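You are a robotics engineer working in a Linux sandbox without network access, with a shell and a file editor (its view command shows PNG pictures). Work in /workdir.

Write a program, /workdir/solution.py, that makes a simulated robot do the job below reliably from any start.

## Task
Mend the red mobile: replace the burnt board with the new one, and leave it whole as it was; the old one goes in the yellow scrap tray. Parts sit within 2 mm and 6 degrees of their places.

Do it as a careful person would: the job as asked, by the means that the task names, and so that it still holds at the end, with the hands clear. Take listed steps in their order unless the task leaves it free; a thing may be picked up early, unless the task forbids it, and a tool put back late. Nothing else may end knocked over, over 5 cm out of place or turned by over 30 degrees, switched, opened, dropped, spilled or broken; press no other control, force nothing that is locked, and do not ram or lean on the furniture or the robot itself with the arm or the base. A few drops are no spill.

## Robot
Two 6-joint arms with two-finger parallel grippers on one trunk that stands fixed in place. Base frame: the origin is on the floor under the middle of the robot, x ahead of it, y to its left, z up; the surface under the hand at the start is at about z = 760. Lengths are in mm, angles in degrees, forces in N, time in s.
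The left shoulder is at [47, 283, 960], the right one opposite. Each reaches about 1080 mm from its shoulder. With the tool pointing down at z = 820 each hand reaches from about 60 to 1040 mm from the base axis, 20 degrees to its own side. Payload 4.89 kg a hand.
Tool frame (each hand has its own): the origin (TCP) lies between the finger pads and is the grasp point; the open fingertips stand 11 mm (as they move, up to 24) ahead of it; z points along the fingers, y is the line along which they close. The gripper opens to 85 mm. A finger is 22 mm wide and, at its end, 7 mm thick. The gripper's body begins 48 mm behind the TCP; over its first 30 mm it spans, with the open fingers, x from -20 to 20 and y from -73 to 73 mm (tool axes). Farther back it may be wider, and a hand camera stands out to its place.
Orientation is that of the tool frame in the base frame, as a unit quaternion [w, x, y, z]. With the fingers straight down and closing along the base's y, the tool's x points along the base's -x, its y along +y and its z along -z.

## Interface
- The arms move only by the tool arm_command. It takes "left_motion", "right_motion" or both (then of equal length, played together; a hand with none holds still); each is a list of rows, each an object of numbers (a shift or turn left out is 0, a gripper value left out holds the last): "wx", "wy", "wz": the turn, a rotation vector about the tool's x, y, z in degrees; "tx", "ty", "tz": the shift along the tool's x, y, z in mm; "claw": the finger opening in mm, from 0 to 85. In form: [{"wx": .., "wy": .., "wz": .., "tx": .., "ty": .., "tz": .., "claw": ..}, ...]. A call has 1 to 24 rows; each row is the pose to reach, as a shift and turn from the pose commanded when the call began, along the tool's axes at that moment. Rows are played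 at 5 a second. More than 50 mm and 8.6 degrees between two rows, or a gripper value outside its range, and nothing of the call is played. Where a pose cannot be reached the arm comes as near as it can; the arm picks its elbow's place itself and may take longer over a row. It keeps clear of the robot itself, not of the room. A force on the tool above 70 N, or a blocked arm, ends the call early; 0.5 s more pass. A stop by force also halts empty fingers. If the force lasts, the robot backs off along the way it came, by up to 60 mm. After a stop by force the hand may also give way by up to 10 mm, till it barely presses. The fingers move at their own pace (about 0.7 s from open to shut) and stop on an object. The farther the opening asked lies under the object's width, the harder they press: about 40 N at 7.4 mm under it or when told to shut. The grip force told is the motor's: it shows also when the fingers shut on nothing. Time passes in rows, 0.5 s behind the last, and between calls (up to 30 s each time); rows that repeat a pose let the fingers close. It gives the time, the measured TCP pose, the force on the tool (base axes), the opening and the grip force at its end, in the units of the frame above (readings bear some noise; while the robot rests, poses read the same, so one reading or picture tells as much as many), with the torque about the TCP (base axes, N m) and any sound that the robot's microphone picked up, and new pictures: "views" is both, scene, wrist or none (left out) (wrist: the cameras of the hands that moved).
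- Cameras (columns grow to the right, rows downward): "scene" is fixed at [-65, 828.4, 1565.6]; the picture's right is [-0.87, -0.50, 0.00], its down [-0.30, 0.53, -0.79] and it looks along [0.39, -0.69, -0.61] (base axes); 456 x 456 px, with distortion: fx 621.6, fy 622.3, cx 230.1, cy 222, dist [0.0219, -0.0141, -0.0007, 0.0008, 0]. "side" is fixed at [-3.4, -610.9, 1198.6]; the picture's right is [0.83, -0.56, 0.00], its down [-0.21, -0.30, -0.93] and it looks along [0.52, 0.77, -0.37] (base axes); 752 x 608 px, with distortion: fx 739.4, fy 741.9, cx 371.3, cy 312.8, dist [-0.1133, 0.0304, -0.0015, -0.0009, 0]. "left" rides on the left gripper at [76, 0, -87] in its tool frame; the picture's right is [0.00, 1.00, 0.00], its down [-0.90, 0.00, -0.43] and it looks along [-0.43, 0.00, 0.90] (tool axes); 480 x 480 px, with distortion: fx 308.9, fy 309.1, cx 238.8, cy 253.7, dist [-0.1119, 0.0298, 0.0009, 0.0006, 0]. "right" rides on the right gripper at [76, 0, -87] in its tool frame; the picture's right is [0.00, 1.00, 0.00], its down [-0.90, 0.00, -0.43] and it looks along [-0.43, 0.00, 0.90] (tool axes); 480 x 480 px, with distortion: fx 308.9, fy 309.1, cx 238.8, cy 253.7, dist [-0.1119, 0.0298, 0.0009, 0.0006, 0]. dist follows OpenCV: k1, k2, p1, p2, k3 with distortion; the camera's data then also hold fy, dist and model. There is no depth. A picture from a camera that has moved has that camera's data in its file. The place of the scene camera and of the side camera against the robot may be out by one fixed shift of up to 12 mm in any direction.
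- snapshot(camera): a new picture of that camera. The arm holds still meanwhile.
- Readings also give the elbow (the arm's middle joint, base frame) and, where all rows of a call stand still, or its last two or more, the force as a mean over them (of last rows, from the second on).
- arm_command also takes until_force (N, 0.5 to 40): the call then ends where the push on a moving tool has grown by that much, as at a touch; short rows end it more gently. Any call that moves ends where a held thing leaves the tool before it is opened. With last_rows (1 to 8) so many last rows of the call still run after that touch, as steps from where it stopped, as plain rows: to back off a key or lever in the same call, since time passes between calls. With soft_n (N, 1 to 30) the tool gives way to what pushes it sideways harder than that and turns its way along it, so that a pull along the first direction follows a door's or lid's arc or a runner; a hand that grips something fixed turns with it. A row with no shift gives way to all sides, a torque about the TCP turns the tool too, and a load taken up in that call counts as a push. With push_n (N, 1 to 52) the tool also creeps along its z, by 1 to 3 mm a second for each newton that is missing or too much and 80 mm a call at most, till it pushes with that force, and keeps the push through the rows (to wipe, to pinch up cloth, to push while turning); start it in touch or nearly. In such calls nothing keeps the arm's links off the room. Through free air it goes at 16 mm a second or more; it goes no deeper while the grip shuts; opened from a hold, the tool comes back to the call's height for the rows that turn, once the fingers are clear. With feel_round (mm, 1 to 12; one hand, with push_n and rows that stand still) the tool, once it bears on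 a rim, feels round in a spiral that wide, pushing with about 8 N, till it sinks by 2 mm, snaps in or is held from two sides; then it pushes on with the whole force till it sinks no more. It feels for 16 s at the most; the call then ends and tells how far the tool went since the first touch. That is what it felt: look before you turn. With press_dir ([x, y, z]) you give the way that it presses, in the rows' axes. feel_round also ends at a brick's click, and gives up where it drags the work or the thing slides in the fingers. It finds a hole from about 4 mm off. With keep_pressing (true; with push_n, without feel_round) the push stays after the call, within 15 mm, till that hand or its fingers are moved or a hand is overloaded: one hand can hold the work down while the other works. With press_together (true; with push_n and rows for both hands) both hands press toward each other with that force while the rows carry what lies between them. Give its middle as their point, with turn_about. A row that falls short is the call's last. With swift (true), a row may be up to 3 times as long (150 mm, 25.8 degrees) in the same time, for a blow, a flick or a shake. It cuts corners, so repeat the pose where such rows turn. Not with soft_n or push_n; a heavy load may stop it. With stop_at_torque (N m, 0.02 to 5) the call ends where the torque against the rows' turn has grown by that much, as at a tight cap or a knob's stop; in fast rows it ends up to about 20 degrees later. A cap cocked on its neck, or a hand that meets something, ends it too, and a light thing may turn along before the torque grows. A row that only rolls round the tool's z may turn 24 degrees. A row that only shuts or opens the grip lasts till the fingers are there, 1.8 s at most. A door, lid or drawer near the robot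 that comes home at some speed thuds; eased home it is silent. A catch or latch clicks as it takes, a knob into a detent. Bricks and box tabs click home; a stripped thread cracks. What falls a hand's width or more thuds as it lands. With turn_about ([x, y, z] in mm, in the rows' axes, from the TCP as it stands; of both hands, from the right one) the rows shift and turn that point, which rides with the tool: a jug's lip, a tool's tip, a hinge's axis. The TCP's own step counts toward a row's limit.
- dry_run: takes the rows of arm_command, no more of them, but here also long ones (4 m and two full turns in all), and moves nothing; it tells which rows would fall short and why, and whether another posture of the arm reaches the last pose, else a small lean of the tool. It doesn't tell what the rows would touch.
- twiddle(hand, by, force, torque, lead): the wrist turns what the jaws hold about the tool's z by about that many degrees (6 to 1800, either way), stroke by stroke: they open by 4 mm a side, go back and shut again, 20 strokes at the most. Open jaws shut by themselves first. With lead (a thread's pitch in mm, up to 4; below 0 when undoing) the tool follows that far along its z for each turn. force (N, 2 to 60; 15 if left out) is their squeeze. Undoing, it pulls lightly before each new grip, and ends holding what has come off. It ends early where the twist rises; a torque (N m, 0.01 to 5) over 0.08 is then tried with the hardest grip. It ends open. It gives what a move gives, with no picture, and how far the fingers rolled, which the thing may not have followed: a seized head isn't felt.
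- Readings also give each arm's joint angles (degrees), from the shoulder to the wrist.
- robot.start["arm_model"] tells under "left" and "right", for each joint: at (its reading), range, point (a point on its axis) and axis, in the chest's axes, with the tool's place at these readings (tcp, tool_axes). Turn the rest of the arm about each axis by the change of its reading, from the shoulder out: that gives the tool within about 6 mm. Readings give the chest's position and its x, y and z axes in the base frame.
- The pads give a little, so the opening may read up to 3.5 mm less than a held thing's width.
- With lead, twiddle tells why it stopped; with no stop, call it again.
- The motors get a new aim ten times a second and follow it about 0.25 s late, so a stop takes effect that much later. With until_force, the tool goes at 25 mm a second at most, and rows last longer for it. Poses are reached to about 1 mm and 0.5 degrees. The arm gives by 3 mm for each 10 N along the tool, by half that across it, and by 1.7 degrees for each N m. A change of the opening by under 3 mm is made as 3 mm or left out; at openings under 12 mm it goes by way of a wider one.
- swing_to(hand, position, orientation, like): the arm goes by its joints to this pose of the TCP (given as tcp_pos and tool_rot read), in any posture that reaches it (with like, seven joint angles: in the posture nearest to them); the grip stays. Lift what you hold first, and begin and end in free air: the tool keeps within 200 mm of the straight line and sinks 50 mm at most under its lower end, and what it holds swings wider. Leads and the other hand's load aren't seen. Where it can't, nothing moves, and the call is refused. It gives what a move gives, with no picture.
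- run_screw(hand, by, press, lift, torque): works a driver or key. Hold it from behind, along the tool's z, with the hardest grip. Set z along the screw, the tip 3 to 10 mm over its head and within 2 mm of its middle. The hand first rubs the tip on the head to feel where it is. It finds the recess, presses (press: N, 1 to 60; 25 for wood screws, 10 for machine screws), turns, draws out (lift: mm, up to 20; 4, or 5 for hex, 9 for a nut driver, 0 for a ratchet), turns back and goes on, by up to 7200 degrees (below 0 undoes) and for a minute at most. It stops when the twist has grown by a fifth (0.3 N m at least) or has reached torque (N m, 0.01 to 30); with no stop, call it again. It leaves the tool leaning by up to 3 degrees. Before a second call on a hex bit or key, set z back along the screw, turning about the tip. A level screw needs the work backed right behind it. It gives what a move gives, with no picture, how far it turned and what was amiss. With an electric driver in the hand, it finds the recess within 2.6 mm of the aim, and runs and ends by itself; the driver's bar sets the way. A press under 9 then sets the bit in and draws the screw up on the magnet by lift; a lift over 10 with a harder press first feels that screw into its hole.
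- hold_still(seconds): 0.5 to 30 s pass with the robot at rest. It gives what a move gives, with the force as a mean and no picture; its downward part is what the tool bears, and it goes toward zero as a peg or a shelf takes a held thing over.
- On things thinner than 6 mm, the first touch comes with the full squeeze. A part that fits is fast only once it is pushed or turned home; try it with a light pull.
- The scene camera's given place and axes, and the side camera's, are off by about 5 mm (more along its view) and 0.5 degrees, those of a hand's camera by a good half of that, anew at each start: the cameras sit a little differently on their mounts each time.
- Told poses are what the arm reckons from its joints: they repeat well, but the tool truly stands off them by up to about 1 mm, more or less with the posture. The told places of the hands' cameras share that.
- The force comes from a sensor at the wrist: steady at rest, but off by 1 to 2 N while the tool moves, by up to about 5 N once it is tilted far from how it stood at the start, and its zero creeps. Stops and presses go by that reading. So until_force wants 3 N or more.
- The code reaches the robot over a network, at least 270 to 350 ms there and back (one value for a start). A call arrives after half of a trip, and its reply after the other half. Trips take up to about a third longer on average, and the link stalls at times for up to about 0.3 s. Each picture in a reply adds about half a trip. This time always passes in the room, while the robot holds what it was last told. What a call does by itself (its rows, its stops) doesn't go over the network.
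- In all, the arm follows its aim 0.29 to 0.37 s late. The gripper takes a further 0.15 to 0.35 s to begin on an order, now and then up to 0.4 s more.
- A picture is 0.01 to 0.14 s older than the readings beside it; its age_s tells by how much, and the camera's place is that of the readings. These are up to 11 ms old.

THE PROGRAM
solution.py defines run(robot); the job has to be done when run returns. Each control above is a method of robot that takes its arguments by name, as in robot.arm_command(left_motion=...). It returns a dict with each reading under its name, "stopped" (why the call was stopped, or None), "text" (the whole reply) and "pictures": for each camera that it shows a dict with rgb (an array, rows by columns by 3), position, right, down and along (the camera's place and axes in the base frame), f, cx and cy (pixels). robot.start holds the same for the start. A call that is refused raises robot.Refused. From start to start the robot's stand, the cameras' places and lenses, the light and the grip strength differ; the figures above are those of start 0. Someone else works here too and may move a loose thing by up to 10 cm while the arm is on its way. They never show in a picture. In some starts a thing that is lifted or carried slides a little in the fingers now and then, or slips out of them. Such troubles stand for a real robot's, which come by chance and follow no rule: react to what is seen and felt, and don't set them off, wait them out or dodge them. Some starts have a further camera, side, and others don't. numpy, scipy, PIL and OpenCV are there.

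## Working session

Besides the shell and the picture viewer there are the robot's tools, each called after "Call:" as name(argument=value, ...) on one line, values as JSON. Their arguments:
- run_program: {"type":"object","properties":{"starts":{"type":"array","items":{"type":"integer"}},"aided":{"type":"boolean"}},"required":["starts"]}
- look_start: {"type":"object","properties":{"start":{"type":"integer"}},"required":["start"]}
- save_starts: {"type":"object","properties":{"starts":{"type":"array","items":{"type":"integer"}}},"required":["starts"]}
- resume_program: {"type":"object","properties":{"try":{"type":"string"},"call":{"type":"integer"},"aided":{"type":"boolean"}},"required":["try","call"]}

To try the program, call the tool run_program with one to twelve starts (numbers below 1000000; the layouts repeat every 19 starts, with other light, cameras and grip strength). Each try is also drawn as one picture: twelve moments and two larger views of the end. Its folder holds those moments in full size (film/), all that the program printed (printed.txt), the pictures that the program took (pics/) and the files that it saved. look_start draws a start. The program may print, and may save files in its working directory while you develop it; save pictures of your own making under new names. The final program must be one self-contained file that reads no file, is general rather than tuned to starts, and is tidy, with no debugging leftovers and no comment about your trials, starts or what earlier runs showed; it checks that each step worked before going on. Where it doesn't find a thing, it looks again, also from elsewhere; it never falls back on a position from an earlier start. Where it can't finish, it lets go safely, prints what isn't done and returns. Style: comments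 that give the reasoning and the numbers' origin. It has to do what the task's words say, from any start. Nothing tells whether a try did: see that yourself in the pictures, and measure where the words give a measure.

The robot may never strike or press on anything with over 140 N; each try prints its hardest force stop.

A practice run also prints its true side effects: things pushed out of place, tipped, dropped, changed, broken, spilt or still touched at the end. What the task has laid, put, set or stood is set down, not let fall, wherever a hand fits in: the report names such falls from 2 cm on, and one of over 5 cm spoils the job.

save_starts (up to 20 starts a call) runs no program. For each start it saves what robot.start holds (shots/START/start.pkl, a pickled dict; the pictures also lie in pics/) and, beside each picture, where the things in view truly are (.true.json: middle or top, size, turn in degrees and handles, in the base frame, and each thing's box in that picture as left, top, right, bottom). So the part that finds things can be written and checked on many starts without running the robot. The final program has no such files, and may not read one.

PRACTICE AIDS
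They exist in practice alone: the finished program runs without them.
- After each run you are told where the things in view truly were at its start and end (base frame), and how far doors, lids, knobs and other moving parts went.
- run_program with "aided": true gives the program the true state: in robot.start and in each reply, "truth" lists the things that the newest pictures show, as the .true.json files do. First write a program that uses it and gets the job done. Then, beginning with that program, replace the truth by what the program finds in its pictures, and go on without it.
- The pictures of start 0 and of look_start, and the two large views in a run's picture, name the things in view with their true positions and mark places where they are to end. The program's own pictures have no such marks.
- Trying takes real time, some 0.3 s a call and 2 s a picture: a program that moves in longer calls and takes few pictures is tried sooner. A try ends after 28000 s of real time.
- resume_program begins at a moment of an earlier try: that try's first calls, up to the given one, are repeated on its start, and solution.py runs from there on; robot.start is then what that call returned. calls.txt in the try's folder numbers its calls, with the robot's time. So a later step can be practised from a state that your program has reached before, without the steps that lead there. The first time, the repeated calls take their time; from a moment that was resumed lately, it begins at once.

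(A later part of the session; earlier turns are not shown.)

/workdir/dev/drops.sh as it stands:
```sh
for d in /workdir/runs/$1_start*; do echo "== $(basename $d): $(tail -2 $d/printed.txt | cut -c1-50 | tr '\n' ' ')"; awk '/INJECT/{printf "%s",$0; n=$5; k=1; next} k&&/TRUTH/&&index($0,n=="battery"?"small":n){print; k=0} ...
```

```bash
cd /workdir; sh dev/drops.sh 030 | grep -v "take (" | cut -c1-110; grep -n "battery has moved" -B14 runs/030_start126/trace.txt | head -60 | cut -c1-200
```

```text
== 030_start121: Not done: put in the aerial clip, put in the cover calls 609 time 982.8 pics 171 
 42 75.2 cover 0.34 [416.4, -89.7, 827.6] -> [413, -90, 790] 86 18 [765, 814]
 91 158.2 aerial clip 0.47 [412.8, -11.2, 828.2] -> [413, -12, 783] -2 8 [777, 788]
182 302.1 battery 0.23 [432.4, -82.8, 827.9] -> [400, -82, 779] 90 23 [766, 792]
221 376.3 burnt board 0.55 [449.8, -149.3, 829.8] -> [452, -176, 787] 0 2 [782, 792]
279 464.6 new board 0.87 [456, -18.2, 830.4] -> [454, -48, 793] 2 4 [786, 800]
337 553.4 battery 0.32 [358.6, -86.3, 828.6] -> [359, -86, 769] 87 0 [766, 772]
401 665 aerial clip 0.75 [432.2, -25.5, 828.2] -> [431, -4, 790] 174 160 [782, 797]
456 752.9 TROUBLE put_in the aerial clip lies askew in the fingers
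486 799.2 TROUBLE put_in the aerial clip lies askew in the fingers
516 844.5 TROUBLE put_in the aerial clip lies askew in the fingers
546 891.2 TROUBLE put_in the aerial clip lies askew in the fingers
606 976.4 TROUBLE pick the fingers get no hold of the aerial clip
== 030_start122: Not done: put in the aerial clip, put in the cover calls 647 time 998.2 pics 197 
 40 68.1 cover 0.20 [383.7, -26.7, 826.6] -> [385, -7, 791] 32 23 [765, 818]
112 180.7 aerial clip 0.22 [398.6, 23.1, 827.5] -> [405, 19, 791] -5 22 [782, 800]
138 219.3 TROUBLE take the aerial clip has moved
207 324.2 battery 0.66 [353.1, -7.5, 827.3] -> [357, -7, 778] 81 20 [766, 789]
256 405 burnt board 0.21 [417.9, -26.9, 829.4] -> [413, -60, 792] -9 0 [788, 796]
314 491.6 new board 0.66 [416.5, 76.1, 828.6] -> [419, 81, 784] -9 22 [766, 803]
379 595 battery 0.86 [399.7, -18.9, 827.1] -> [357, -13, 778] 80 20 [766, 789]
444 706.3 aerial clip 0.39 [370.6, 40.7, 827.1] -> [374, 37, 777] -11 31 [766, 788]
489 775.2 TROUBLE pick the fingers get no hold of the aerial clip
528 829.8 TROUBLE pick the fingers get no hold of the aerial clip
567 884.5 TROUBLE pick the fingers get no hold of the aerial clip
606 938.7 TROUBLE pick the fingers get no hold of the aerial clip
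645 993.5 TROUBLE pick the fingers get no hold of the aerial clip
== 030_start123: Not done: take off the aerial clip, take off the b calls 281 time 471.8 pics 87 
 42 78.2 cover 0.29 [423.2, -35.7, 826.5] -> [421, -40, 792] 87 21 [765, 819]
 91 165.9 aerial clip 0.44 [415.9, 37.9, 828] -> [399, 57, 774] -45 122 [766, 781]
142 248.7 TROUBLE take the aerial clip has moved
182 312.1 TROUBLE take the aerial clip has moved
222 375.9 TROUBLE take the aerial clip has moved
262 439.3 TROUBLE take the aerial clip has moved
278 464.4 TROUBLE take the aerial clip has moved
== 030_start124: Not done: take off the aerial clip, take off the b calls 309 time 487.4 pics 99 
 42 76.1 cover 0.18 [485.3, -75.8, 827.3] -> [470, -71, 791] 85 21 [766, 817]
 97 174.3 aerial clip 0.56 [454.3, -24.2, 827.5] -> [458, -26, 777] 1 31 [766, 788]
143 245.8 TROUBLE pick the fingers get no hold of the aerial clip
184 305.1 TROUBLE pick the fingers get no hold of the aerial clip
225 363.7 TROUBLE pick the fingers get no hold of the aerial clip
266 422.3 TROUBLE pick the fingers get no hold of the aerial clip
307 482.2 TROUBLE pick the fingers get no hold of the aerial clip
== 030_start125: The mobile is mended. calls 555 time 984.3 pics 155 
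 41 75.8 cover 0.39 [411.6, -93.4, 825.8] -> [409, -91, 789] 92 17 [765, 812]
 90 164.4 aerial clip 0.56 [404.4, -7.6, 827.6] -> [406, -9, 783] 0 8 [777, 788]
139 245.8 battery 0.22 [432.8, -83, 827.9] -> [399, -81, 779] 90 22 [766, 791]
194 349.3 burnt board 0.68 [446.9, -172.9, 828.6] -> [449, -220, 782] 0 12 [770, 794]
258 454.7 new board 0.65 [458.2, 24.2, 828.9] -> [457, 26, 784] 0 21 [766, 801]
329 582.8 battery 0.54 [405.9, -113.9, 827.3] -> [404, -111, 780] 93 25 [766, 794]
388 685.3 aerial clip 0.46 [406.9, -8.9, 827.1] -> [411, -11, 783] 0 8 [777, 788]
502 881.5 cover 0.79 [431.7, -53, 825.4] -> [417, -48, 791] 87 19 [766, 816]
== 030_start126: Not done: put in the battery, put in the aerial cl calls 385 time 700.4 pics 114 
 42 80.1 cover 0.50 [349.9, -51.7, 826.8] -> [350, -51, 787] 87 16 [765, 809]
 91 170.2 aerial clip 0.72 [340.7, 48.3, 827.3] -> [342, 65, 769] 173 180 [766, 772]
125 226.9 battery 0.54 [351.6, -39.6, 827.9] -> [352, -41, 779] 90 24 [766, 793]
180 333.5 burnt board 0.43 [402.1, -74.8, 829.3] -> [401, -105, 788] -1 1 [784, 792]
238 429.3 new board 0.59 [409.4, 85, 829.6] -> [408, 72, 785] 0 24 [766, 805]
303 541.6 battery 0.31 [323.7, -42.4, 827.7] -> [323, -43, 769] 90 0 [766, 772]
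322 580.5 TROUBLE take the battery has moved
337 609 TROUBLE take the battery has moved
352 636.8 TROUBLE take the battery has moved
367 665.4 TROUBLE take the battery has moved
382 692.9 TROUBLE take the battery has moved
== 030_start127: The mobile is mended. calls 576 time 1009.2 pics 160 
 42 79.2 cover 0.62 [385.5, -63.1, 826.6] -> [387, -62, 786] 87 14 [765, 806]
 91 167.7 aerial clip 0.49 [410.9, 29.6, 828] -> [409, 28, 783] -2 8 [777, 788]
182 320.2 battery 0.57 [398.6, -49.3, 827.7] -> [401, -49, 779] 90 23 [766, 792]
231 408.6 burnt board 0.19 [453.1, -28.5, 829.1] -> [452, -59, 792] -3 0 [788, 796]
289 502.4 new board 0.24 [462.6, 150, 829.4] -> [463, 120, 774] -2 7 [766, 783]
340 591.7 TROUBLE take the battery has moved
367 642.2 battery 0.39 [387, -86.5, 827.9] -> [386, -86, 769] 91 0 [766, 772]
431 759.6 aerial clip 0.76 [433.6, 19.6, 826.8] -> [436, 13, 791] 10 22 [782, 800]
449 789.1 TROUBLE take the aerial clip has moved
529 920.5 cover 0.26 [372.2, 1.4, 826.1] -> [373, 2, 781] 89 10 [766, 797]
== 030_start128: The mobile is mended. calls 570 time 971.1 pics 155 
 42 78 cover 0.22 [430.9, -29.5, 827.2] -> [425, -21, 793] 55 23 [765, 822]
102 179.4 aerial clip 0.30 [429.2, 16.9, 827.7] -> [428, 13, 791] 15 23 [781, 801]
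175 299.2 battery 0.17 [437.9, -28, 827.6] -> [405, -28, 780] 90 26 [766, 794]
230 398.6 burnt board 0.25 [452.4, -40.1, 829.4] -> [452, -69, 792] -1 0 [788, 796]
288 489.7 new board 0.76 [457.3, 51.6, 829.5] -> [457, 25, 795] 0 3 [790, 799]
346 582.8 battery 0.53 [401, -26.5, 827.8] -> [402, -25, 779] 90 24 [766, 793]
405 681.8 aerial clip 0.74 [431.6, 16.7, 826.9] -> [438, 16, 791] 0 23 [782, 801]
490 822 cover 0.89 [442, -20, 827.2] -> [441, -24, 798] 91 14 [778, 818]
364-309 555.5      < measure (battery (v88 v89) [323.9 -42.7 802.3 y90.1 t0.1]) = [317.9 -40.9 796.3 y93.0 t42.4]
365-309 555.5    < locate  = [317.9 -40.9 796.3 y93.0 t42.4]
366-309 555.5  > put_in (battery)
367-309 555.5    > view_phone (-20)
368-313 563.2         fit n236 (v90 v91) q 0.93 [-0.12 -0.05 -0.02  0.03 -0.04 -0.  ] -> [405.8 -9.2 765.8 y-0.2 t0.1]
369-313 563.2    < view_phone  = (v90 v91)
370-313 563.2    > pick (battery)
371-313 563.2      > take (battery Grip(y=0, width=34, tips=2, endwise=False, upright=False, lean=90))
372-313 563.2        > locate (battery)
373-317 570.3             fit n79 (v92 v93) q 0.61 [ 0.06 -0.41  2.47 -2.26 -0.25  0.29] -> [316.6 -40.6 798.4 y93.7 t44.6]
374-317 570.3          < measure (battery (v92 v93) [317.9 -40.9 796.3 y93.0 t42.4]) = [316.6 -40.6 798.4 y93.7 t44.6]
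375-317 570.3        < locate  = [316.6 -40.6 798.4 y93.7 t44.6]
376-321 580.5              . {'until_force': 3.0} [299.3, -39.1, 815.9] F [0.7, -0.5, 0.1] op 44.1 g 0.0  
377-322 580.5           fit n79 (v94) q 0.28 [ 3.45  1.69 -0.03  0.02 -0.01 -1.96] -> [315.4 -37.3 797.0 y90.9 t44.6]
378:322 580.5      TROUBLE take the battery has moved
--
388-332 598.2             fit n79 (v97 v98) q 0.53 [-0.12  0.68 -0.17 -3.97 -0.76 -0.22] -> [316.2 -40.8 797.9 y93.9 t48.5]
389-332 598.2             fit n79 (v97 v98) q 0.59 [-0.13  1.19 -1.   -4.34 -0.78 -0.37] -> [316.4 -40.9 796.9 y93.8 t48.9]
390-332 598.2             fit n79 (v97 v98) q 0.62 [ -0.05   1.74  -6.87 -11.82  -0.13  -0.3 ] -> [318.7 -41.2 791.7 y93.1 t43.5]
391-332 598.2             fit n79 (v97 v98) q 0.50 [  0.76   4.77 -10.12   5.48 -17.32  -0.16] -> [320.1 -43.7 788.2 y91.7 t39.3]
392-332 598.2             fit n79 (v97 v98) q 0.32 [-0.35 -2.03  4.79  2.49 -0.41 -0.67] -> [313.6 -40.6 802.7 y94.5 t55.1]
393-332 598.2             fit n79 (v97 v98) q 0.61 [-3.92  4.03 -5.94 -3.15  6.3  -6.13] -> [318.4 -43.3 790.9 y84.3 t47.3]
394-332 598.2             fit n79 (v97 v98) q 0.39 [-0.18 -0.43  5.45 -0.71 -3.18 -0.29] -> [315.3 -40.4 803.8 y90.5 t18.2]
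395-332 598.2             fit n79 (v97 v98) q 0.23 [ 5.32  2.37 -7.44 -0.08 -0.24  0.01] -> [321.3 -41.2 790.3 y93.8 t57.4]
396-332 598.2             fit n79 (v97 v98) q 0.43 [-0.29  0.24  4.42  7.94  0.03 -0.87] -> [312.3 -40.8 799.6 y96.2 t63.6]
397-332 598.2             fit n79 (v97 v98) q 0.34 [ 3.84  2.96 -4.13  5.91  1.87 -4.65] -> [315.3 -35.3 795.1 y92.0 t45.2]
398-332 598.2          < measure (battery (v97 v98) [316.6 -40.6 798.4 y93.7 t44.6]) = [318.7 -41.2 791.7 y93.1 t43.5]
399-332 598.2        < locate  = [318.7 -41.2 791.7 y93.1 t43.5]
400-336 609.0              . {'until_force': 3.0} [301.2, -40.1, 810.2] F [0.3, -0.3, 0.0] op 44.7 g 0.0  
401-337 609.0           fit n79 (v99) q 0.30 [ 1.57 -0.26 -0.    0.01  0.01 -1.22] -> [318.9 -39.6 791.8 y91.4 t43.4]
402:337 609.0      TROUBLE take the battery has moved
403-337 609.0  > let_go ()
404-338 611.3          . {} [301.1, -40.1, 810.2] F [0.3, -0.4, 0.0] op 54.8 g 0.1  
405-339 613.2  > put_in (battery)
406-339 613.2    > view_phone (-20)
407-343 619.7         fit n236 (v100 v101) q 0.96 [-0.26  0.01 -0.05  0.02 -0.02  0.02] -> [405.8 -9.1 765.8 y-0.2 t0.0]
408-343 619.7    < view_phone  = (v100 v101)
409-343 619.7    > pick (battery)
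410-343 619.7      > take (battery Grip(y=0, width=34, tips=2, endwise=False, upright=False, lean=90))
411-343 619.7        > locate (battery)
412-347 626.6             fit n79 (v102 v103) q 0.67 [ 0.49  2.67 -5.31 -0.08  1.53  0.31] -> [320.4 -41.2 786.0 y93.5 t43.7]
413-347 626.6          < measure (battery (v102 v103) [318.7 -41.2 791.7 y93.1 t43.5]) = [320.4 -41.2 786.0 y93.5 t43.7]
414-347 626.6        < locate  = [320.4 -41.2 786.0 y93.5 t43.7]
415-351 636.8              . {'until_force': 3.0} [303.0, -38.9, 804.4] F [0.5, -0.4, 0.1] op 44.1 g 0.0  
416-352 636.8           fit n79 (v104) q 0.27 [-2.31 -0.09 -0.01  0.01 -0.01 -3.23] -> [320.4 -43.5 786.3 y89.1 t43.7]
417:352 636.8      TROUBLE take the battery has moved
--
427-362 655.0             fit n79 (v107 v108) q 0.59 [ 0.06  1.35 -2.9   2.36 -1.59 -0.8 ] -> [321.4 -41.4 782.9 y92.1 t41.2]
428-362 655.0             fit n79 (v107 v108) q 0.63 [ 0.22  2.79 -6.43  6.88 -1.35 -0.61] -> [322.7 -41.6 779.4 y91.7 t36.7]
429-362 655.0             fit n79 (v107 v108) q 0.63 [ 0.26  1.2  -6.99 -4.19 -1.73 -0.45] -> [322.9 -41.6 779.3 y91.5 t34.8]
430-362 655.0             fit n79 (v107 v108) q 0.61 [  2.02   2.64  -5.96   8.22 -17.93   0.69] -> [322.8 -41.6 779.6 y91.7 t35.5]
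431-362 655.0             fit n79 (v107 v108) q 0.34 [-0.26  0.24  5.26 -4.85 -1.77 -1.56] -> [315.9 -41.0 788.7 y94.9 t61.3]
432-362 655.0             fit n79 (v107 v108) q 0.58 [-1.91  1.3  -2.72  3.28  3.09 -6.95] -> [321.6 -42.5 782.9 y85.2 t40.2]
433-362 655.0             fit n79 (v107 v108) q 0.54 [  0.86  -0.6   -6.98 -11.59  -6.47  -0.39] -> [322.9 -41.0 779.4 y90.1 t28.0]
434-362 655.0             fit n79 (v107 v108) q 0.58 [  3.69   2.67  -5.09   7.24 -34.66   2.23] -> [322.7 -41.8 779.6 y92.2 t36.4]
435-362 655.0             fit n79 (v107 v108) q 0.34 [-0.26 -1.05  5.17  9.12 -1.54 -1.76] -> [315.9 -41.0 788.7 y94.9 t61.3]
436-362 655.0             fit n79 (v107 v108) q 0.49 [ -2.67  -0.04   0.56   4.75   5.9  -13.6 ] -> [321.1 -43.8 785.5 y81.2 t42.6]
437-362 655.0          < measure (battery (v107 v108) [320.4 -41.2 786.0 y93.5 t43.7]) = [322.7 -41.6 779.4 y91.7 t36.7]
438-362 655.0        < locate  = [322.7 -41.6 779.4 y91.7 t36.7]
439-366 665.4              . {'until_force': 3.0} [307.7, -40.1, 799.6] F [0.5, -0.5, 0.3] op 44.1 g 0.1  
```

```bash
cd /workdir; for d in runs/0{1,2}*_start*; do if [ -f $d/trace.txt ] && ! grep -q INJECT $d/trace.txt && grep -q "left the tool\|slipped" $d/trace.txt; then echo "== $d"; grep -n "left the tool\|slipped" $d/trace.txt | grep -v TROUBLE | cut -c1-170; grep -B12 "TROUBLE.*\(left the tool\|slipped\)" $d/trace.txt | grep "> \(take\|pick\|set_down\|put_in\)\|TROUBLE" | cut -c1-120;  grep -A8 "TROUBLE.*\(left the tool\|slipped\)" $d/trace.txt | grep TRUTH | cut -c1-120; fi; done
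```

```text
== runs/026_start10
132:124 217.3          . {} [506.8, -1.7, 828.6] F [-0.1, 0.6, 0.9] op 16.9 g 0.1 stopped in row 11 (left hand): the held thing left the tool; the comma 
112 196.1    > pick (new board)
124 217.3  TROUBLE put_in stopped in row 11 (left hand): the held thing left the tool; the commanded pose is now the mea
127 220.7            TRUTH new board [509.0, 6.0, 790.0] 2.0 15 [776.0, 804.0]
== runs/026_start11
84: 76 143.0            . {} [364.5, 25.1, 827.8] F [0.8, 0.3, 0.0] op 25.2 g 0.0 stopped in row 11 (left hand): the held thing left the tool; the comma 
117:102 185.0            . {} [335.7, 68.0, 828.0] F [1.4, -0.5, 0.6] op 25.2 g 0.0 stopped in row 5 (left hand): the held thing left the tool; the comman 
229:207 362.2          . {} [324.6, 115.4, 826.7] F [-0.3, 0.2, 0.6] op 25.2 g 0.1 stopped in row 4 (left hand): the held thing left the tool; the comman 
 74 138.7    > set_down ([364.4 25.5 765.5 y-0.1 t0.0])
 76 143.0    TROUBLE set_down stopped in row 11 (left hand): the held thing left the tool; the commanded pose is now the
 90 164.2    > pick (battery)
100 181.4    > set_down ([324.5 85.7 765.5 y-0.1 t0.0])
102 185.0    TROUBLE set_down stopped in row 5 (left hand): the held thing left the tool; the commanded pose is now the 
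196 344.0    > pick (battery)
207 362.2  TROUBLE put_in stopped in row 4 (left hand): the held thing left the tool; the commanded pose is now the meas
 80 148.2            TRUTH small battery [369.0, 15.0, 769.0] 4.0 0 [766.0, 772.0]
106 190.3            TRUTH small battery [339.0, 45.0, 769.0] 3.0 0 [766.0, 772.0]
211 367.6            TRUTH small battery [321.0, 115.0, 769.0] 5.0 0 [766.0, 772.0]
```

```bash
cd /workdir; awk '$1>=97 && $1<=143' runs/030_start124/trace.txt | grep -v "fit n" | cut -c1-190
```

```text
 97 174.3      INJECT drop aerial clip 0.56 [454.3, -24.2, 827.5] 25.2
 97 174.3    TROUBLE set_down the held thing left the tool
 97 174.3  > let_go ()
 98 181.8          . {} [454.3, -24.2, 827.5] F [0.6, -0.1, -0.5] op 35.1 g 0.0  
 99 183.4    > locate (aerial clip)
101 185.6            TRUTH aerial clip [458.0, -26.0, 777.0] 1.0 31 [766.0, 788.0]
103 187.7      < measure (aerial clip (v28 v29) [454.6 -25.5 802.5 y-0.1 t0.0]) = [460.3 -26.2 772.4 y-3.5 t21.0]
103 187.7    < locate  = [460.3 -26.2 772.4 y-3.5 t21.0]
103 187.7  > lay_aside (aerial clip)
103 187.7    > locate (aerial clip)
107 192.4      < measure (aerial clip (v30 v31) [460.3 -26.2 772.4 y-3.5 t21.0]) = [460.7 -26.9 772.2 y-4.5 t21.2]
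107 192.4    < locate  = [460.7 -26.9 772.2 y-4.5 t21.2]
107 192.4    > free_place (aerial clip [415.0 -14.2 765.6 y-0.2 t0.0])
109 194.9    < free_place  = [403.0 -14.2 765.6 y-0.2 t0.0]
109 194.9    > pick (aerial clip)
109 194.9      > take (aerial clip Grip(y=2, width=33, tips=1.5, endwise=False, upright=False, lean=9))
109 194.9        > locate (aerial clip)
113 199.6          < measure (aerial clip (v33 v34) [460.7 -26.9 772.2 y-4.5 t21.2]) = [460.8 -26.1 773.1 y-4.0 t21.5]
113 199.6        < locate  = [460.8 -26.1 773.1 y-4.0 t21.5]
113 199.6      < take  = False
113 199.6      > free_place (aerial clip [460.8 -26.1 773.1 y-4.0 t21.5])
115 202.2      < free_place  = [422.7 -53.5 765.6 y-4.0 t0.0]
115 202.2      > take (aerial clip Grip(y=0, width=33, tips=1.5, endwise=False, upright=True, lean=90))
115 202.2        > locate (aerial clip)
119 207.2          < measure (aerial clip (v36 v37) [460.8 -26.1 773.1 y-4.0 t21.5]) = [460.5 -26.2 772.9 y-4.1 t21.4]
119 207.2        < locate  = [460.5 -26.2 772.9 y-4.1 t21.4]
123 215.9              . {'until_force': 3.0} [450.7, -25.4, 798.6] F [-0.8, -0.8, 0.5] op 43.2 g 0.8 stopped in row 8 (left hand): the force on the tool changed by as much 
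125 217.6              . {} [450.7, -25.4, 798.7] F [-0.8, -0.7, 0.3] op 43.2 g 0.0  
126 219.2      < take  = False
126 219.2      > take (aerial clip Grip(y=0, width=13.6, tips=1.5, endwise=True, upright=True, lean=90))
126 219.2        > locate (aerial clip)
131 225.2          < measure (aerial clip (v39 v40) [460.5 -26.2 772.9 y-4.1 t21.4]) = [460.4 -26.1 772.9 y-4.0 t21.3]
131 225.2        < locate  = [460.4 -26.1 772.9 y-4.0 t21.3]
135 235.1              . {'until_force': 3.0} [460.9, -26.2, 805.7] F [0.2, -0.2, 0.5] op 24.0 g 0.1 stopped in row 4 (left hand): the force on the tool changed by as much 
137 236.8              . {} [460.9, -26.2, 805.8] F [0.3, -0.3, 0.3] op 24.0 g 0.1  
138 238.4      < take  = False
138 238.4      > take (aerial clip Grip(y=2, width=33, tips=1.5, endwise=False, upright=False, lean=9))
138 238.4        > locate (aerial clip)
141 243.8                TRUTH aerial clip [458.0, -26.0, 777.0] 0.0 31 [766.0, 788.0]
143 245.8          < measure (aerial clip (v42 v43) [460.4 -26.1 772.9 y-4.0 t21.3]) = [460.6 -26.8 772.7 y-5.2 t21.6]
143 245.8        < locate  = [460.6 -26.8 772.7 y-5.2 t21.6]
143 245.8      < take  = False
143 245.8    TROUBLE pick the fingers get no hold of the aerial clip
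143 245.8  > let_go ()
```

```bash
cd /workdir; grep -c INJECT runs/028_start11[34]/trace.txt; grep -h "TROUBLE" runs/028_start11[34]/trace.txt | cut -c1-140; cat runs/028_start11[34]/printed.txt | cut -c1-150; ls runs | sed 's/_start.*//' | uniq -c | tail -12; ls dev
```

```text
      1 019
      1 020
      1 021
      1 022
      2 023
     12 024
      2 025
     12 026
      6 027
      2 028
      6 029
      8 030
ba.py
ba_12.pkl
ba_2,3.pkl
ba_6.pkl
build.sh
col.py
core.py
crop.py
drops.sh
e1.py
e10.py
e11.py
e2.py
e3.py
e4.py
e5.py
e6.py
e7.py
e8.py
e9.py
lib0.py
lib1.py
mont.py
off.py
p1.py
p1_v1.py
p1_v2.py
p2.py
p2_v1.py
p2_v2.py
p3.py
p3_v1.py
p3_v2.py
show.py
showba.py
summ.py
t1.py
t2.py
t3.py
t4.py
t5.py
t6.py
t7.py
t8.py
trace.py
vis0.py
vis1.pygrep: runs/028_start11[34]/trace.txt: No such file or directory
grep: runs/028_start11[34]/trace.txt: No such file or directory
cat: 'runs/028_start11[34]/printed.txt': No such file or directory
```

```bash
cd /workdir; ls -d runs/*start11[34]; for d in runs/*start11[34]; do grep -c INJECT $d/trace.txt; grep -h "TROUBLE" -B6 -A6 $d/trace.txt | grep "TROUBLE\|> \|TRUTH" | cut -c1-140; done; cat dev/off.py | head -40
```

```text
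runs/027_start113
runs/027_start114
runs/029_start113
runs/029_start114
2
 34  64.4         fit n130 (v12) q 0.84 [-0.04  0.51  0.09  0.01 -0.01 -0.09] -> [454.3 -9.9 786.1 y-0.1 t0.0]
 36  69.6    > set_down ([354.3 -75.5 765.8 y-0.0 t0.0])
 40  71.0    TROUBLE set_down the held thing left the tool
 40  71.0  > let_go ()
 42  79.7    > locate (cover)
 44  81.2            TRUTH small battery [455.0, -30.0, 791.0] 0.0 0 [788.0, 794.0]
 44  81.2            TRUTH aerial clip [455.0, 8.0, 793.0] 0.0 0 [790.0, 796.0]
 44  81.2            TRUTH battery cover [405.0, -40.0, 782.0] 1.0 21 [766.0, 797.0]
 75 131.4         fit n58 (v22) q 1.00 [ 0.06 -0.5   0.01 -0.01 -0.   -0.5 ] -> [454.3 7.1 789.6 y-0.5 t0.0]
 77 136.6    > set_down ([364.3 14.6 765.8 y-0.0 t0.0])
 81 137.9    TROUBLE set_down the held thing left the tool
 81 137.9  > let_go ()
 83 147.1    > locate (aerial clip)
 85 149.3            TRUTH aerial clip [413.0, 10.0, 779.0] 0.0 40 [766.0, 792.0]
 87 151.5         fit n58 (v23 v24) q 0.19 [ 1.01  6.23 -6.82  2.7   0.09 -1.07] -> [427.6 15.3 795.5 y-1.1 t2.9]
 87 151.5         fit n58 (v23 v24) q 0.21 [ 1.96  5.02 -9.34  3.86 -5.58 -1.41] -> [428.5 14.1 793.0 y-1.3 t6.9]
 99 169.9         fit n58 (v29 v30) q 0.40 [ 0.25 -3.55 -5.   -2.83 -4.76 -8.31] -> [411.8 0.9 761.0 y-31.3 t13.8]
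 99 169.9         fit n58 (v29 v30) q 0.34 [-1.58 -0.33  1.42  0.25  2.94  5.93] -> [412.5 4.1 766.7 y-18.3 t15.0]
 99 169.9      > search (aerial clip [414.4 3.6 765.8 y-24.1 t0.0])
101 172.7    TROUBLE locate the aerial clip can't be measured
101 172.7  > lay_aside (aerial clip)
101 172.7    > free_place (aerial clip [364.3 14.6 765.8 y-0.0 t0.0])
103 176.1    > pick (aerial clip)
103 176.1      > locate (aerial clip)
107 180.8           fit n58 (v33 v34) q 0.34 [-1.1   0.11  1.25  1.86 -7.71 -2.06] -> [412.9 4.4 767.0 y-20.0 t7.9]
111 188.0        > free_place (aerial clip [415.0 7.8 774.3 y-6.8 t29.3])
114 192.6        > probe (aerial clip [415.0 7.8 774.3 y-6.8 t29.3])
118 204.3    TROUBLE pick the fingers didn't get down beside the aerial clip
118 204.3  > let_go ()
120 208.2  > lay_aside (aerial clip)
120 208.2    > free_place (aerial clip [364.3 14.6 765.8 y-0.0 t0.0])
123 212.0            TRUTH aerial clip [408.0, 11.0, 777.0] -3.0 31 [766.0, 788.0]
137 231.9        > free_place (aerial clip [409.7 9.5 772.5 y-9.4 t20.7])
140 236.3        > probe (aerial clip [409.7 9.5 772.5 y-9.4 t20.7])
144 248.2    TROUBLE pick the fingers didn't get down beside the aerial clip
144 248.2  > let_go ()
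146 252.1  > lay_aside (aerial clip)
146 252.1    > free_place (aerial clip [364.3 14.6 765.8 y-0.0 t0.0])
149 255.4            TRUTH aerial clip [409.0, 12.0, 777.0] -3.0 31 [766.0, 789.0]
163 276.3        > free_place (aerial clip [410.2 10.2 772.9 y-9.8 t20.9])
166 280.7        > probe (aerial clip [410.2 10.2 772.9 y-9.8 t20.9])
170 292.8    TROUBLE pick the fingers didn't get down beside the aerial clip
170 292.8  > let_go ()
172 296.6  > lay_aside (aerial clip)
172 296.6    > free_place (aerial clip [364.3 14.6 765.8 y-0.0 t0.0])
175 299.9            TRUTH aerial clip [409.0, 12.0, 777.0] -2.0 31 [766.0, 789.0]
189 320.4        > free_place (aerial clip [410.3 10.1 771.8 y-8.8 t20.3])
192 324.8        > probe (aerial clip [410.3 10.1 771.8 y-8.8 t20.3])
196 336.8    TROUBLE pick the fingers didn't get down beside the aerial clip
196 336.8  > let_go ()
2
 32  61.0         fit n130 (v12) q 0.87 [-0.03 -0.55  0.08  0.02 -0.02 -0.03] -> [405.0 40.8 785.6 y-0.1 t0.0]
 34  66.4    > set_down ([304.9 -23.8 765.3 y-0.1 t0.0])
 38  67.8    TROUBLE set_down the held thing left the tool
 38  67.8  > let_go ()
 40  76.6    > locate (cover)
 42  78.2            TRUTH small battery [405.0, 20.0, 791.0] 0.0 0 [788.0, 794.0]
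 42  78.2            TRUTH aerial clip [405.0, 58.0, 793.0] 0.0 0 [790.0, 796.0]
 42  78.2            TRUTH battery cover [362.0, 13.0, 783.0] 7.0 31 [766.0, 800.0]
 85 148.4         fit n58 (v28) q 0.97 [-0.1  -0.33  0.05 -0.05  0.   -0.09] -> [404.8 58.7 789.1 y-0.2 t0.0]
 87 153.9    > set_down ([315.0 66.6 765.3 y-0.1 t0.0])
 91 155.3    TROUBLE set_down the held thing left the tool
 91 155.3  > let_go ()
 93 164.1    > locate (aerial clip)
 95 166.3            TRUTH aerial clip [336.0, 61.0, 769.0] 0.0 180 [766.0, 772.0]
 97 168.6         fit n58 (v29 v30) q 0.19 [-2.55 -0.67  2.41 -5.13  0.03  0.62] -> [365.8 61.2 805.1 y0.9 t5.2]
 97 168.6         fit n58 (v29 v30) q 0.19 [-2.43 -0.95  2.46 -7.4  -0.72  0.77] -> [365.9 60.9 805.1 y1.0 t7.5]
113 191.3         fit n58 (v37) q 0.93 [-0.01  0.62 -0.    0.03 -0.   -0.27] -> [336.2 64.3 765.3 y0.2 t0.0]
113 191.3      > drag (aerial clip)
113 191.3        > free_place (aerial clip [336.2 63.6 765.3 y0.5 t0.0])
116 195.7        > probe (aerial clip [336.2 63.6 765.3 y0.5 t0.0])
119 204.3        TROUBLE probe the aerial clip isn't felt where it is seen
119 204.3  > let_go ()
121 207.9  > lay_aside (aerial clip)
121 207.9    > free_place (aerial clip [315.0 66.2 765.3 y-0.1 t0.0])
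123 209.8            TRUTH aerial clip [336.0, 61.0, 769.0] 1.0 180 [766.0, 772.0]
131 221.1        > free_place (aerial clip [335.9 63.4 765.3 y0.7 t0.0])
134 225.7        > probe (aerial clip [335.9 63.4 765.3 y0.7 t0.0])
138 240.0    TROUBLE pick the fingers didn't get down beside the aerial clip
138 240.0  > let_go ()
140 244.0  > lay_aside (aerial clip)
140 244.0    > free_place (aerial clip [315.0 66.2 765.3 y-0.1 t0.0])
143 247.3            TRUTH aerial clip [333.0, 62.0, 769.0] 3.0 180 [766.0, 772.0]
157 268.3         fit n58 (v50) q 0.95 [-0.07  0.86 -0.02  0.04 -0.   -0.06] -> [333.1 65.3 765.3 y2.6 t0.0]
157 268.3      > drag (aerial clip)
157 268.3        > free_place (aerial clip [333.2 64.5 765.3 y2.7 t0.0])
160 272.9        > probe (aerial clip [333.2 64.5 765.3 y2.7 t0.0])
163 281.2        TROUBLE probe the aerial clip isn't felt where it is seen
163 281.2  > let_go ()
165 284.8  > lay_aside (aerial clip)
165 284.8    > free_place (aerial clip [315.0 66.2 765.3 y-0.1 t0.0])
167 286.7    > pick (aerial clip)
175 298.2         fit n58 (v55) q 0.91 [-0.16  0.44 -0.01  0.04 -0.   -0.07] -> [333.2 65.0 765.3 y2.8 t0.0]
175 298.2      > drag (aerial clip)
175 298.2        > free_place (aerial clip [333.4 64.5 765.3 y2.8 t0.0])
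178 302.8        > probe (aerial clip [333.4 64.5 765.3 y2.8 t0.0])
181 311.4        TROUBLE probe the aerial clip isn't felt where it is seen
181 311.4  > let_go ()
8
 34  66.0           fit n130 (v12) q 0.86 [ 0.1   0.11  0.11  0.01 -0.01  0.  ] -> [454.5 -10.1 786.1 y0.1 t0.0]
 39  77.6    > set_down ([342.4 -70.6 765.8 y90.1 t0.0])
 42  77.6    TROUBLE set_down the held thing left the tool
 42  77.6  > let_go ()
 44  86.2    > locate (cover)
 46  87.7            TRUTH small battery [455.0, -30.0, 791.0] 0.0 0 [788.0, 794.0]
 46  87.7            TRUTH aerial clip [455.0, 8.0, 793.0] 0.0 0 [790.0, 796.0]
 46  87.7            TRUTH battery cover [398.0, -40.0, 787.0] 88.0 16 [765.0, 809.0]
 81 148.0           fit n58 (v23) q 0.91 [ 0.07 -0.19  0.05 -0.05 -0.   -0.04] -> [454.5 7.3 789.7 y-0.0 t0.1]
 86 157.0    > set_down ([453.9 32.5 788.8 y0.0 t0.0])
 89 157.0    TROUBLE set_down the held thing left the tool
 89 157.0  > let_go ()
 91 165.1    > locate (aerial clip)
 93 167.2            TRUTH aerial clip [454.0, 18.0, 792.0] 6.0 19 [786.0, 797.0]
 95 169.5         fit n58 (v24 v25) q 1.00 [  0.7    1.64 -13.64 -15.67   0.59   5.57] -> [453.9 17.0 788.9 y5.8 t15.7]
125 212.3             fit n58 (v35 v36) q 1.00 [-0.    0.26 -0.15 -0.18  0.78 -1.6 ] -> [453.8 16.5 788.8 y2.2 t19.7]
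129 218.7           fit n58 (v37) q 1.00 [ 0.22 -0.21  0.02 -0.03  0.   -0.05] -> [454.0 16.3 788.8 y2.2 t19.8]
130 220.8    TROUBLE pick the fingers find no room beside the aerial clip
130 220.8  > let_go ()
132 223.6  > lay_aside (aerial clip)
132 223.6    > locate (aerial clip)
136 227.4         fit n58 (v38 v39) q 1.00 [-0.07  0.27 -0.06  2.13  0.8  -0.19] -> [453.7 16.8 788.6 y2.0 t17.6]
185 304.2           fit n79 (v53) q 1.00 [ 0.07 -0.56  0.12 -0.1  -0.    0.3 ] -> [454.5 -30.8 788.0 y0.4 t0.1]
190 315.8    > set_down ([354.3 93.5 765.8 y90.0 t0.0])
193 315.8    TROUBLE set_down the held thing left the tool
193 315.8  > let_go ()
195 325.2    > locate (battery)
197 327.3            TRUTH small battery [394.0, -16.0, 777.0] 90.0 19 [766.0, 789.0]
199 329.6         fit n79 (v54 v55) q 0.47 [ 4.33 -3.77 -1.57  1.31 -1.13  0.46] -> [443.1 -7.0 800.7 y90.5 t1.7]
199 329.6         fit n79 (v54 v55) q 0.44 [-4.7  -5.84 -4.12  2.95 -1.55  1.18] -> [445.2 -16.0 798.2 y91.2 t3.3]
241 408.0           fit n44 (v68) q 1.00 [-0.2  -1.05  0.02 -0.01 -0.   -0.03] -> [454.2 -23.3 785.8 y0.0 t0.0]
244 414.6      TROUBLE take stopped in row 2 (left hand): the held thing left the tool; the commanded pose is now the measured one
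244 414.6  > let_go ()
245 415.8    > locate (burnt board)
247 418.1            TRUTH aerial clip [458.0, 33.0, 792.0] 0.0 6 [787.0, 796.0]
247 418.1            TRUTH burnt board [455.0, -20.0, 791.0] 0.0 1 [786.0, 795.0]
249 420.4         fit n44 (v69 v70) q 0.73 [ -0.    -2.97 -15.27   2.1    0.61   0.42] -> [454.2 -26.4 787.5 y0.4 t2.2]
265 441.9           fit n44 (v77) q 0.82 [ 0.11  0.68  0.01 -0.   -0.   -0.  ] -> [454.4 -25.8 787.0 y0.6 t1.5]
272 449.7  TROUBLE scrap the held thing left the tool
272 449.7  > let_go ()
273 458.8    > locate (burnt board)
275 460.6            TRUTH burnt board [452.0, -62.0, 792.0] 0.0 0 [788.0, 796.0]
277 462.6         fit n44 (v78 v79) q 0.34 [-2.05  4.85 -4.95  5.77  1.58  0.8 ] -> [449.7 -63.8 797.7 y1.1 t5.9]
277 462.6         fit n44 (v78 v79) q 1.00 [  0.1    7.02 -14.29   0.07  -0.51  -0.58] -> [451.8 -61.7 788.4 y-0.2 t0.2]
323 531.7           fit n74 (v95) q 0.95 [-0.03 -0.42  0.05 -0.02  0.    0.02] -> [464.2 164.2 773.1 y0.1 t0.0]
330 539.8  TROUBLE put_in the held thing left the tool
330 539.8  > let_go ()
331 548.1    > locate (new board)
333 550.5            TRUTH new board [455.0, 84.0, 782.0] -7.0 19 [766.0, 799.0]
333 550.5            TRUTH aerial clip [456.0, 37.0, 792.0] -2.0 26 [786.0, 798.0]
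335 552.7         fit n74 (v96 v97) q 0.32 [-0.16 -0.98 -5.04  5.71  0.02 -0.98] -> [457.2 31.4 797.5 y-0.9 t5.7]
388 637.0           fit n79 (v114) q 1.00 [ 0.14 -0.15 -0.11  0.04  0.    0.09] -> [353.9 93.4 777.8 y90.1 t0.1]
395 644.9  TROUBLE put_in the held thing left the tool
395 644.9  > let_go ()
397 654.1    > locate (battery)
399 656.3            TRUTH small battery [397.0, -7.0, 778.0] 90.0 21 [766.0, 790.0]
399 656.3            TRUTH aerial clip [457.0, 37.0, 791.0] -10.0 10 [786.0, 797.0]
401 658.5         fit n79 (v115 v116) q 0.39 [-0.31  0.42 -0.56  4.22 -4.44  1.46] -> [432.8 -5.9 802.1 y91.7 t6.1]
420 698.3           fit n79 (v124) q 0.91 [-0.21  0.32  0.06 -0.1   0.   -0.02] -> [401.6 -7.6 777.3 y-89.8 t20.3]
425 708.1  TROUBLE put_in stopped in row 4 (left hand): the held thing left the tool; the commanded pose is now the measured one
425 708.1  > let_go ()
427 711.0    > locate (battery)
429 713.1            TRUTH small battery [409.0, -20.0, 782.0] 90.0 30 [766.0, 798.0]
429 713.1            TRUTH aerial clip [457.0, 38.0, 791.0] -11.0 11 [786.0, 797.0]
431 715.4         fit n79 (v125 v126) q 0.41 [ 0.33 -2.39  3.27 -1.26  2.19 -1.31] -> [442.0 -25.9 806.1 y-90.7 t2.7]
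485 815.5           fit n58 (v144) q 0.93 [ 0.03  0.14  0.01 -0.04  0.01  0.07] -> [457.0 37.8 788.6 y-19.3 t12.0]
492 823.5  TROUBLE put_in the held thing left the tool
492 823.5  > let_go ()
494 831.1    > locate (aerial clip)
496 833.2            TRUTH aerial clip [450.0, 5.0, 794.0] 2.0 10 [788.0, 800.0]
498 835.3         fit n58 (v145 v146) q 0.34 [-0.47 -2.09  1.4   7.42  7.95  8.98] -> [453.3 11.5 803.9 y-11.0 t11.1]
498 835.3         fit n58 (v145 v146) q 0.74 [  3.13  -8.81 -11.75   0.03  -3.63  18.75] -> [454.4 3.9 790.7 y-0.7 t3.3]
510 850.7           fit n58 (v151) q 0.83 [-0.13  0.12 -0.02  0.   -0.    0.58] -> [449.8 5.5 792.8 y3.0 t10.1]
514 858.4      TROUBLE take stopped in row 3 (left hand): the held thing left the tool; the commanded pose is now the measured one
514 858.4  > let_go ()
516 860.8    > locate (aerial clip)
518 863.0            TRUTH aerial clip [458.0, 4.0, 794.0] -1.0 9 [789.0, 800.0]
520 865.2         fit n58 (v152 v153) q 0.69 [ 2.69  4.85 -0.76  7.2   2.13 -1.06] -> [452.5 9.5 802.7 y1.4 t7.6]
528 873.3             fit n58 (v156 v157) q 0.86 [ 4.61 -5.42 -7.62 -5.99  3.34 -1.43] -> [456.9 5.2 794.3 y0.4 t5.7]
532 879.8           fit n58 (v158) q 0.76 [-0.04  0.58 -0.04  0.01  0.01  0.87] -> [456.9 5.8 794.3 y1.3 t5.7]
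533 882.1      TROUBLE take the aerial clip isn't gripped
533 882.1  > let_go ()
535 885.1  > put_in (aerial clip)
535 885.1    > view_phone (18)
537 887.3            TRUTH aerial clip [459.0, 4.0, 794.0] 0.0 10 [788.0, 800.0]
539 889.5         fit n236 (v159 v160) q 0.98 [ 0.13  0.15  0.19  0.02 -0.01 -0.03] -> [454.3 -10.4 766.0 y0.1 t0.0]
588 973.1           fit n130 (v175) q 0.90 [-0.12 -0.27 -0.14  0.    0.    0.15] -> [336.0 95.6 765.7 y94.5 t0.0]
595 981.4  TROUBLE put_in the held thing left the tool
595 981.4  > let_go ()
597 990.6    > locate (cover)
599 992.1            TRUTH battery cover [378.0, 57.0, 782.0] 95.0 10 [765.0, 798.0]
601 994.3         fit n130 (v176 v177) q 0.00 [ 0.74 -2.69  2.4  -1.86  0.59  1.05] -> [381.0 58.4 804.8 y95.1 t1.9]
601 994.3         fit n130 (v176 v177) q 0.99 [ -1.13   0.45 -26.44  -8.42   4.79   1.16] -> [378.0 56.3 776.0 y95.5 t9.7]
613 1014.8           fit n130 (v182) q 0.92 [ 0.33 -0.31 -0.15 -0.    0.03  0.11] -> [378.2 56.6 775.8 y95.6 t9.5]
618 1024.7  TROUBLE put_in stopped in row 5 (left hand): the held thing left the tool; the commanded pose is now the measured one
618 1024.7  > let_go ()
620 1027.4    > locate (cover)
622 1028.9            TRUTH battery cover [405.0, 30.0, 789.0] 97.0 19 [765.0, 813.0]
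624 1031.2         fit n130 (v183 v184) q 0.08 [-0.93 -5.34  3.82 -7.03 -0.45 -1.28] -> [433.7 12.3 806.5 y93.9 t6.9]
624 1031.2         fit n130 (v183 v184) q 0.13 [ 10.36   1.2    9.08  -9.58 -11.07   4.89] -> [426.2 23.0 811.9 y99.2 t14.7]
8
 32  62.1           fit n130 (v12) q 0.86 [ 0.14  0.12  0.12  0.02 -0.01 -0.01] -> [405.2 41.2 785.6 y-0.1 t0.0]
 37  73.9    > set_down ([292.9 -18.7 765.3 y89.9 t0.0])
 40  73.9    TROUBLE set_down the held thing left the tool
 40  73.9  > let_go ()
 42  83.3    > locate (cover)
 44  84.9            TRUTH small battery [405.0, 20.0, 791.0] 0.0 0 [788.0, 794.0]
 44  84.9            TRUTH aerial clip [405.0, 58.0, 793.0] 0.0 0 [790.0, 796.0]
 44  84.9            TRUTH battery cover [362.0, 17.0, 790.0] 89.0 20 [766.0, 815.0]
 79 146.4           fit n58 (v23) q 0.98 [ 0.06 -0.57  0.06 -0.05  0.    0.28] -> [405.1 58.4 789.2 y0.1 t0.0]
 84 156.1    > set_down ([404.6 84.0 788.3 y-0.2 t0.0])
 87 156.1    TROUBLE set_down the held thing left the tool
 87 156.1  > let_go ()
 89 163.8    > locate (aerial clip)
 91 166.1            TRUTH aerial clip [405.0, 62.0, 793.0] -2.0 0 [790.0, 796.0]
 93 168.3         fit n58 (v24 v25) q 0.72 [ 1.58  3.54 -6.77  3.68 -4.82  1.02] -> [407.0 66.4 795.6 y0.8 t6.0]
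125 216.1           fit n79 (v34) q 0.99 [ 0.44  0.2   0.04 -0.05  0.   -0.15] -> [405.5 21.5 787.4 y-0.3 t0.0]
130 228.0    > set_down ([305.3 151.3 765.3 y89.8 t0.0])
133 228.0    TROUBLE set_down the held thing left the tool
133 228.0  > let_go ()
135 237.6    > locate (battery)
137 239.8            TRUTH small battery [341.0, 104.0, 783.0] 90.0 5 [777.0, 788.0]
139 241.9         fit n79 (v35 v36) q 0.49 [ 3.19  5.23 -9.72  5.59  4.33 -2.07] -> [335.3 108.6 792.1 y87.4 t7.1]
139 241.9         fit n79 (v35 v36) q 0.37 [-5.48  5.44 -1.14 -5.97  0.81  0.25] -> [335.0 99.9 800.7 y89.9 t5.9]
174 303.9           fit n44 (v46) q 1.00 [ 0.05 -0.42  0.01 -0.   -0.   -0.24] -> [405.2 28.8 785.3 y-0.4 t0.0]
181 311.9  TROUBLE scrap the held thing left the tool
181 311.9  > let_go ()
182 320.9    > locate (burnt board)
184 323.4            TRUTH burnt board [404.0, 16.0, 792.0] 1.0 3 [786.0, 798.0]
186 325.7         fit n44 (v47 v48) q 1.00 [ -0.22   0.27 -14.58  -1.29   3.08   0.23] -> [404.1 17.2 788.1 y0.4 t3.6]
232 396.9           fit n74 (v64) q 0.94 [-0.05 -0.32  0.03 -0.01 -0.    0.08] -> [414.8 215.7 772.5 y-0.1 t0.0]
239 405.4  TROUBLE put_in the held thing left the tool
239 405.4  > let_go ()
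240 413.9    > locate (new board)
242 416.3            TRUTH new board [412.0, 160.0, 774.0] -2.0 6 [766.0, 781.0]
244 418.6         fit n74 (v65 v66) q 0.27 [ 3.03 -0.24  0.54 -6.03 -0.03 -1.1 ] -> [415.2 157.3 802.5 y-1.2 t6.0]
244 418.6         fit n74 (v65 v66) q 0.24 [ 2.35 -7.59 -0.88 -0.4   3.07 -2.58] -> [414.5 149.9 801.1 y-2.6 t3.1]
296 503.3           fit n79 (v83) q 1.00 [ 0.06 -0.12 -0.07  0.02  0.    0.07] -> [282.2 157.7 765.2 y89.9 t0.0]
303 511.8  TROUBLE put_in the held thing left the tool
303 511.8  > let_go ()
305 522.0    > locate (battery)
307 524.2            TRUTH small battery [316.0, 123.0, 775.0] 90.0 24 [766.0, 785.0]
309 526.4         fit n79 (v84 v85) q 0.41 [ 6.83  4.42 -3.76  0.64  3.9   0.55] -> [307.4 131.7 798.5 y90.4 t4.0]
309 526.4         fit n79 (v84 v85) q 0.32 [  6.25   0.85  -5.69 -15.59 -11.76   6.34] -> [310.9 131.1 796.5 y94.7 t19.5]
335 581.1       fit n236 (v94) q 0.98 [-0.11 -0.03 -0.03  0.04 -0.01 -0.05] -> [405.0 41.1 765.3 y-0.2 t0.0]
338 584.4          TRUTH small battery [405.0, 21.0, 798.0] 0.0 1 [795.0, 801.0]
338 584.4       fit n79 (v95) q 0.82 [-0.12  0.11 -0.26 -0.15 -0.11  0.06] -> [404.9 21.6 794.3 y0.0 t0.2]
338 584.4       fit n236 (v95) q 0.95 [ 0.11 -0.02  0.03 -0.   -0.01  0.01] -> [405.1 41.1 765.3 y-0.2 t0.0]
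341 592.3  TROUBLE put_in stopped in row 11 (left hand): the held thing left the tool; the commanded pose is now the measured one
341 592.3  > let_go ()
343 595.5    > locate (battery)
345 597.6            TRUTH small battery [404.0, 20.0, 791.0] 0.0 0 [788.0, 794.0]
347 599.9         fit n79 (v96 v97) q 0.97 [-5.25 -1.18 -2.98  0.71 -0.17  0.07] -> [404.5 20.9 787.2 y-0.2 t0.4]
347 599.9         fit n79 (v96 v97) q 0.97 [-0.   -0.05 -0.01  0.01  0.    0.02] -> [404.5 20.9 787.2 y-0.2 t0.0]
392 666.1           fit n58 (v111) q 0.79 [-0.1  -0.2   0.   -0.03 -0.01 -0.65] -> [404.4 84.2 790.5 y-2.8 t0.0]
399 674.1  TROUBLE put_in the held thing left the tool
399 674.1  > let_go ()
401 681.8    > locate (aerial clip)
403 684.0            TRUTH aerial clip [405.0, 68.0, 792.0] 4.0 21 [786.0, 798.0]
405 686.2         fit n58 (v112 v113) q 0.76 [ 1.66  4.23 -5.56 -3.18  7.23  3.12] -> [406.8 73.4 797.2 y1.0 t7.9]
451 759.1           fit n130 (v127) q 0.99 [-0.02 -0.19 -0.14  0.02  0.01  0.  ] -> [293.0 89.7 765.2 y90.3 t0.0]
458 767.4  TROUBLE put_in the held thing left the tool
458 767.4  > let_go ()
460 776.4    > locate (cover)
462 778.0            TRUTH battery cover [316.0, 79.0, 780.0] 89.0 9 [766.0, 794.0]
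464 780.0         fit n130 (v128 v129) q 0.18 [-6.4   0.9  -4.71  4.25 -0.01  2.61] -> [314.6 73.4 797.5 y92.9 t4.0]
464 780.0         fit n130 (v128 v129) q 0.16 [-5.14 -3.82 -6.37 -1.56 -6.19  1.12] -> [319.4 74.7 795.9 y91.3 t6.3]
import sys,pickle,glob,time; sys.path.insert(0,'/workdir/dev')
from p1 import *
np.set_printoptions(suppress=True,precision=2,linewidth=170)
MOUNT={2:(-3.15,-1.56,0.44,-0.04,-0.05,-0.03),3:(0,0.08,2.27,-0.17,0.26,-0.22),6:(1.13,2.34,5.36,-0.09,0.09,0.33),12:(-0.03,-1.58,3.65,0.32,-0.1,-0.21)}
TN={COVER:'battery cover',CLIP:'aerial clip',BATTERY:'small battery',BURNT_BOARD:'burnt board',NEW_BOARD:'new board',TRAY:'scrap tray'}
def toolof(L):
    w,x,y,z=L['left_tool_rot']; return pose(L['left_tcp_pos'],Rotation.from_quat([x,y,z,w]).as_matrix())
GAIN={}
def load(f,s=None):
    if s is None: s=int(f.split('start')[1].split('/')[0])
    d=pickle.load(open(f,'rb'))
    if s not in GAIN:
        GAIN[s]=1; v=load(f'/workdir/runs/009_start{s}/s001_over.pkl'); c=v.known['keypad shell']['centre']
        P=Plan(v,(c[0]-100,c[1]),40,766); GAIN[s]=linear(MAT_RGB)/np.median(P.light[P.shown],0)
    v=View(d['pic'],toolof(d['last']),d['last']['left_opening'],step(np.array(MOUNT[s])),GAIN[s]); v.known=d['known']; v.name=f; v.rgb=d['pic']['rgb']; v.tag=f.split('/')[-1][5:-4]; return v
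def truth(v,th):
    if th in (PHONE,CLOSED_PHONE):
        t=v.known['keypad shell']; return flat(*t['centre'][:2],766,t['yaw']+90)
    t=v.known[TN[th]]; return flat(*t['centre'][:2],t['foot_top_z'][0],t['yaw']+90)
COL=dict(mat=(138,130,110),blue=(200,60,20),red=(30,30,220),orange=(0,128,255),yellow=(0,230,230),white=(255,255,255),green=(0,180,0),dark=(40,40,40))
def paint(P):
    im=np.zeros((*P.shown.shape,3),np.uint8); im[:]=(90,0,90)
    for k,m in P.colours.items(): im[m]=COL[k]
    return im[::-1]
```

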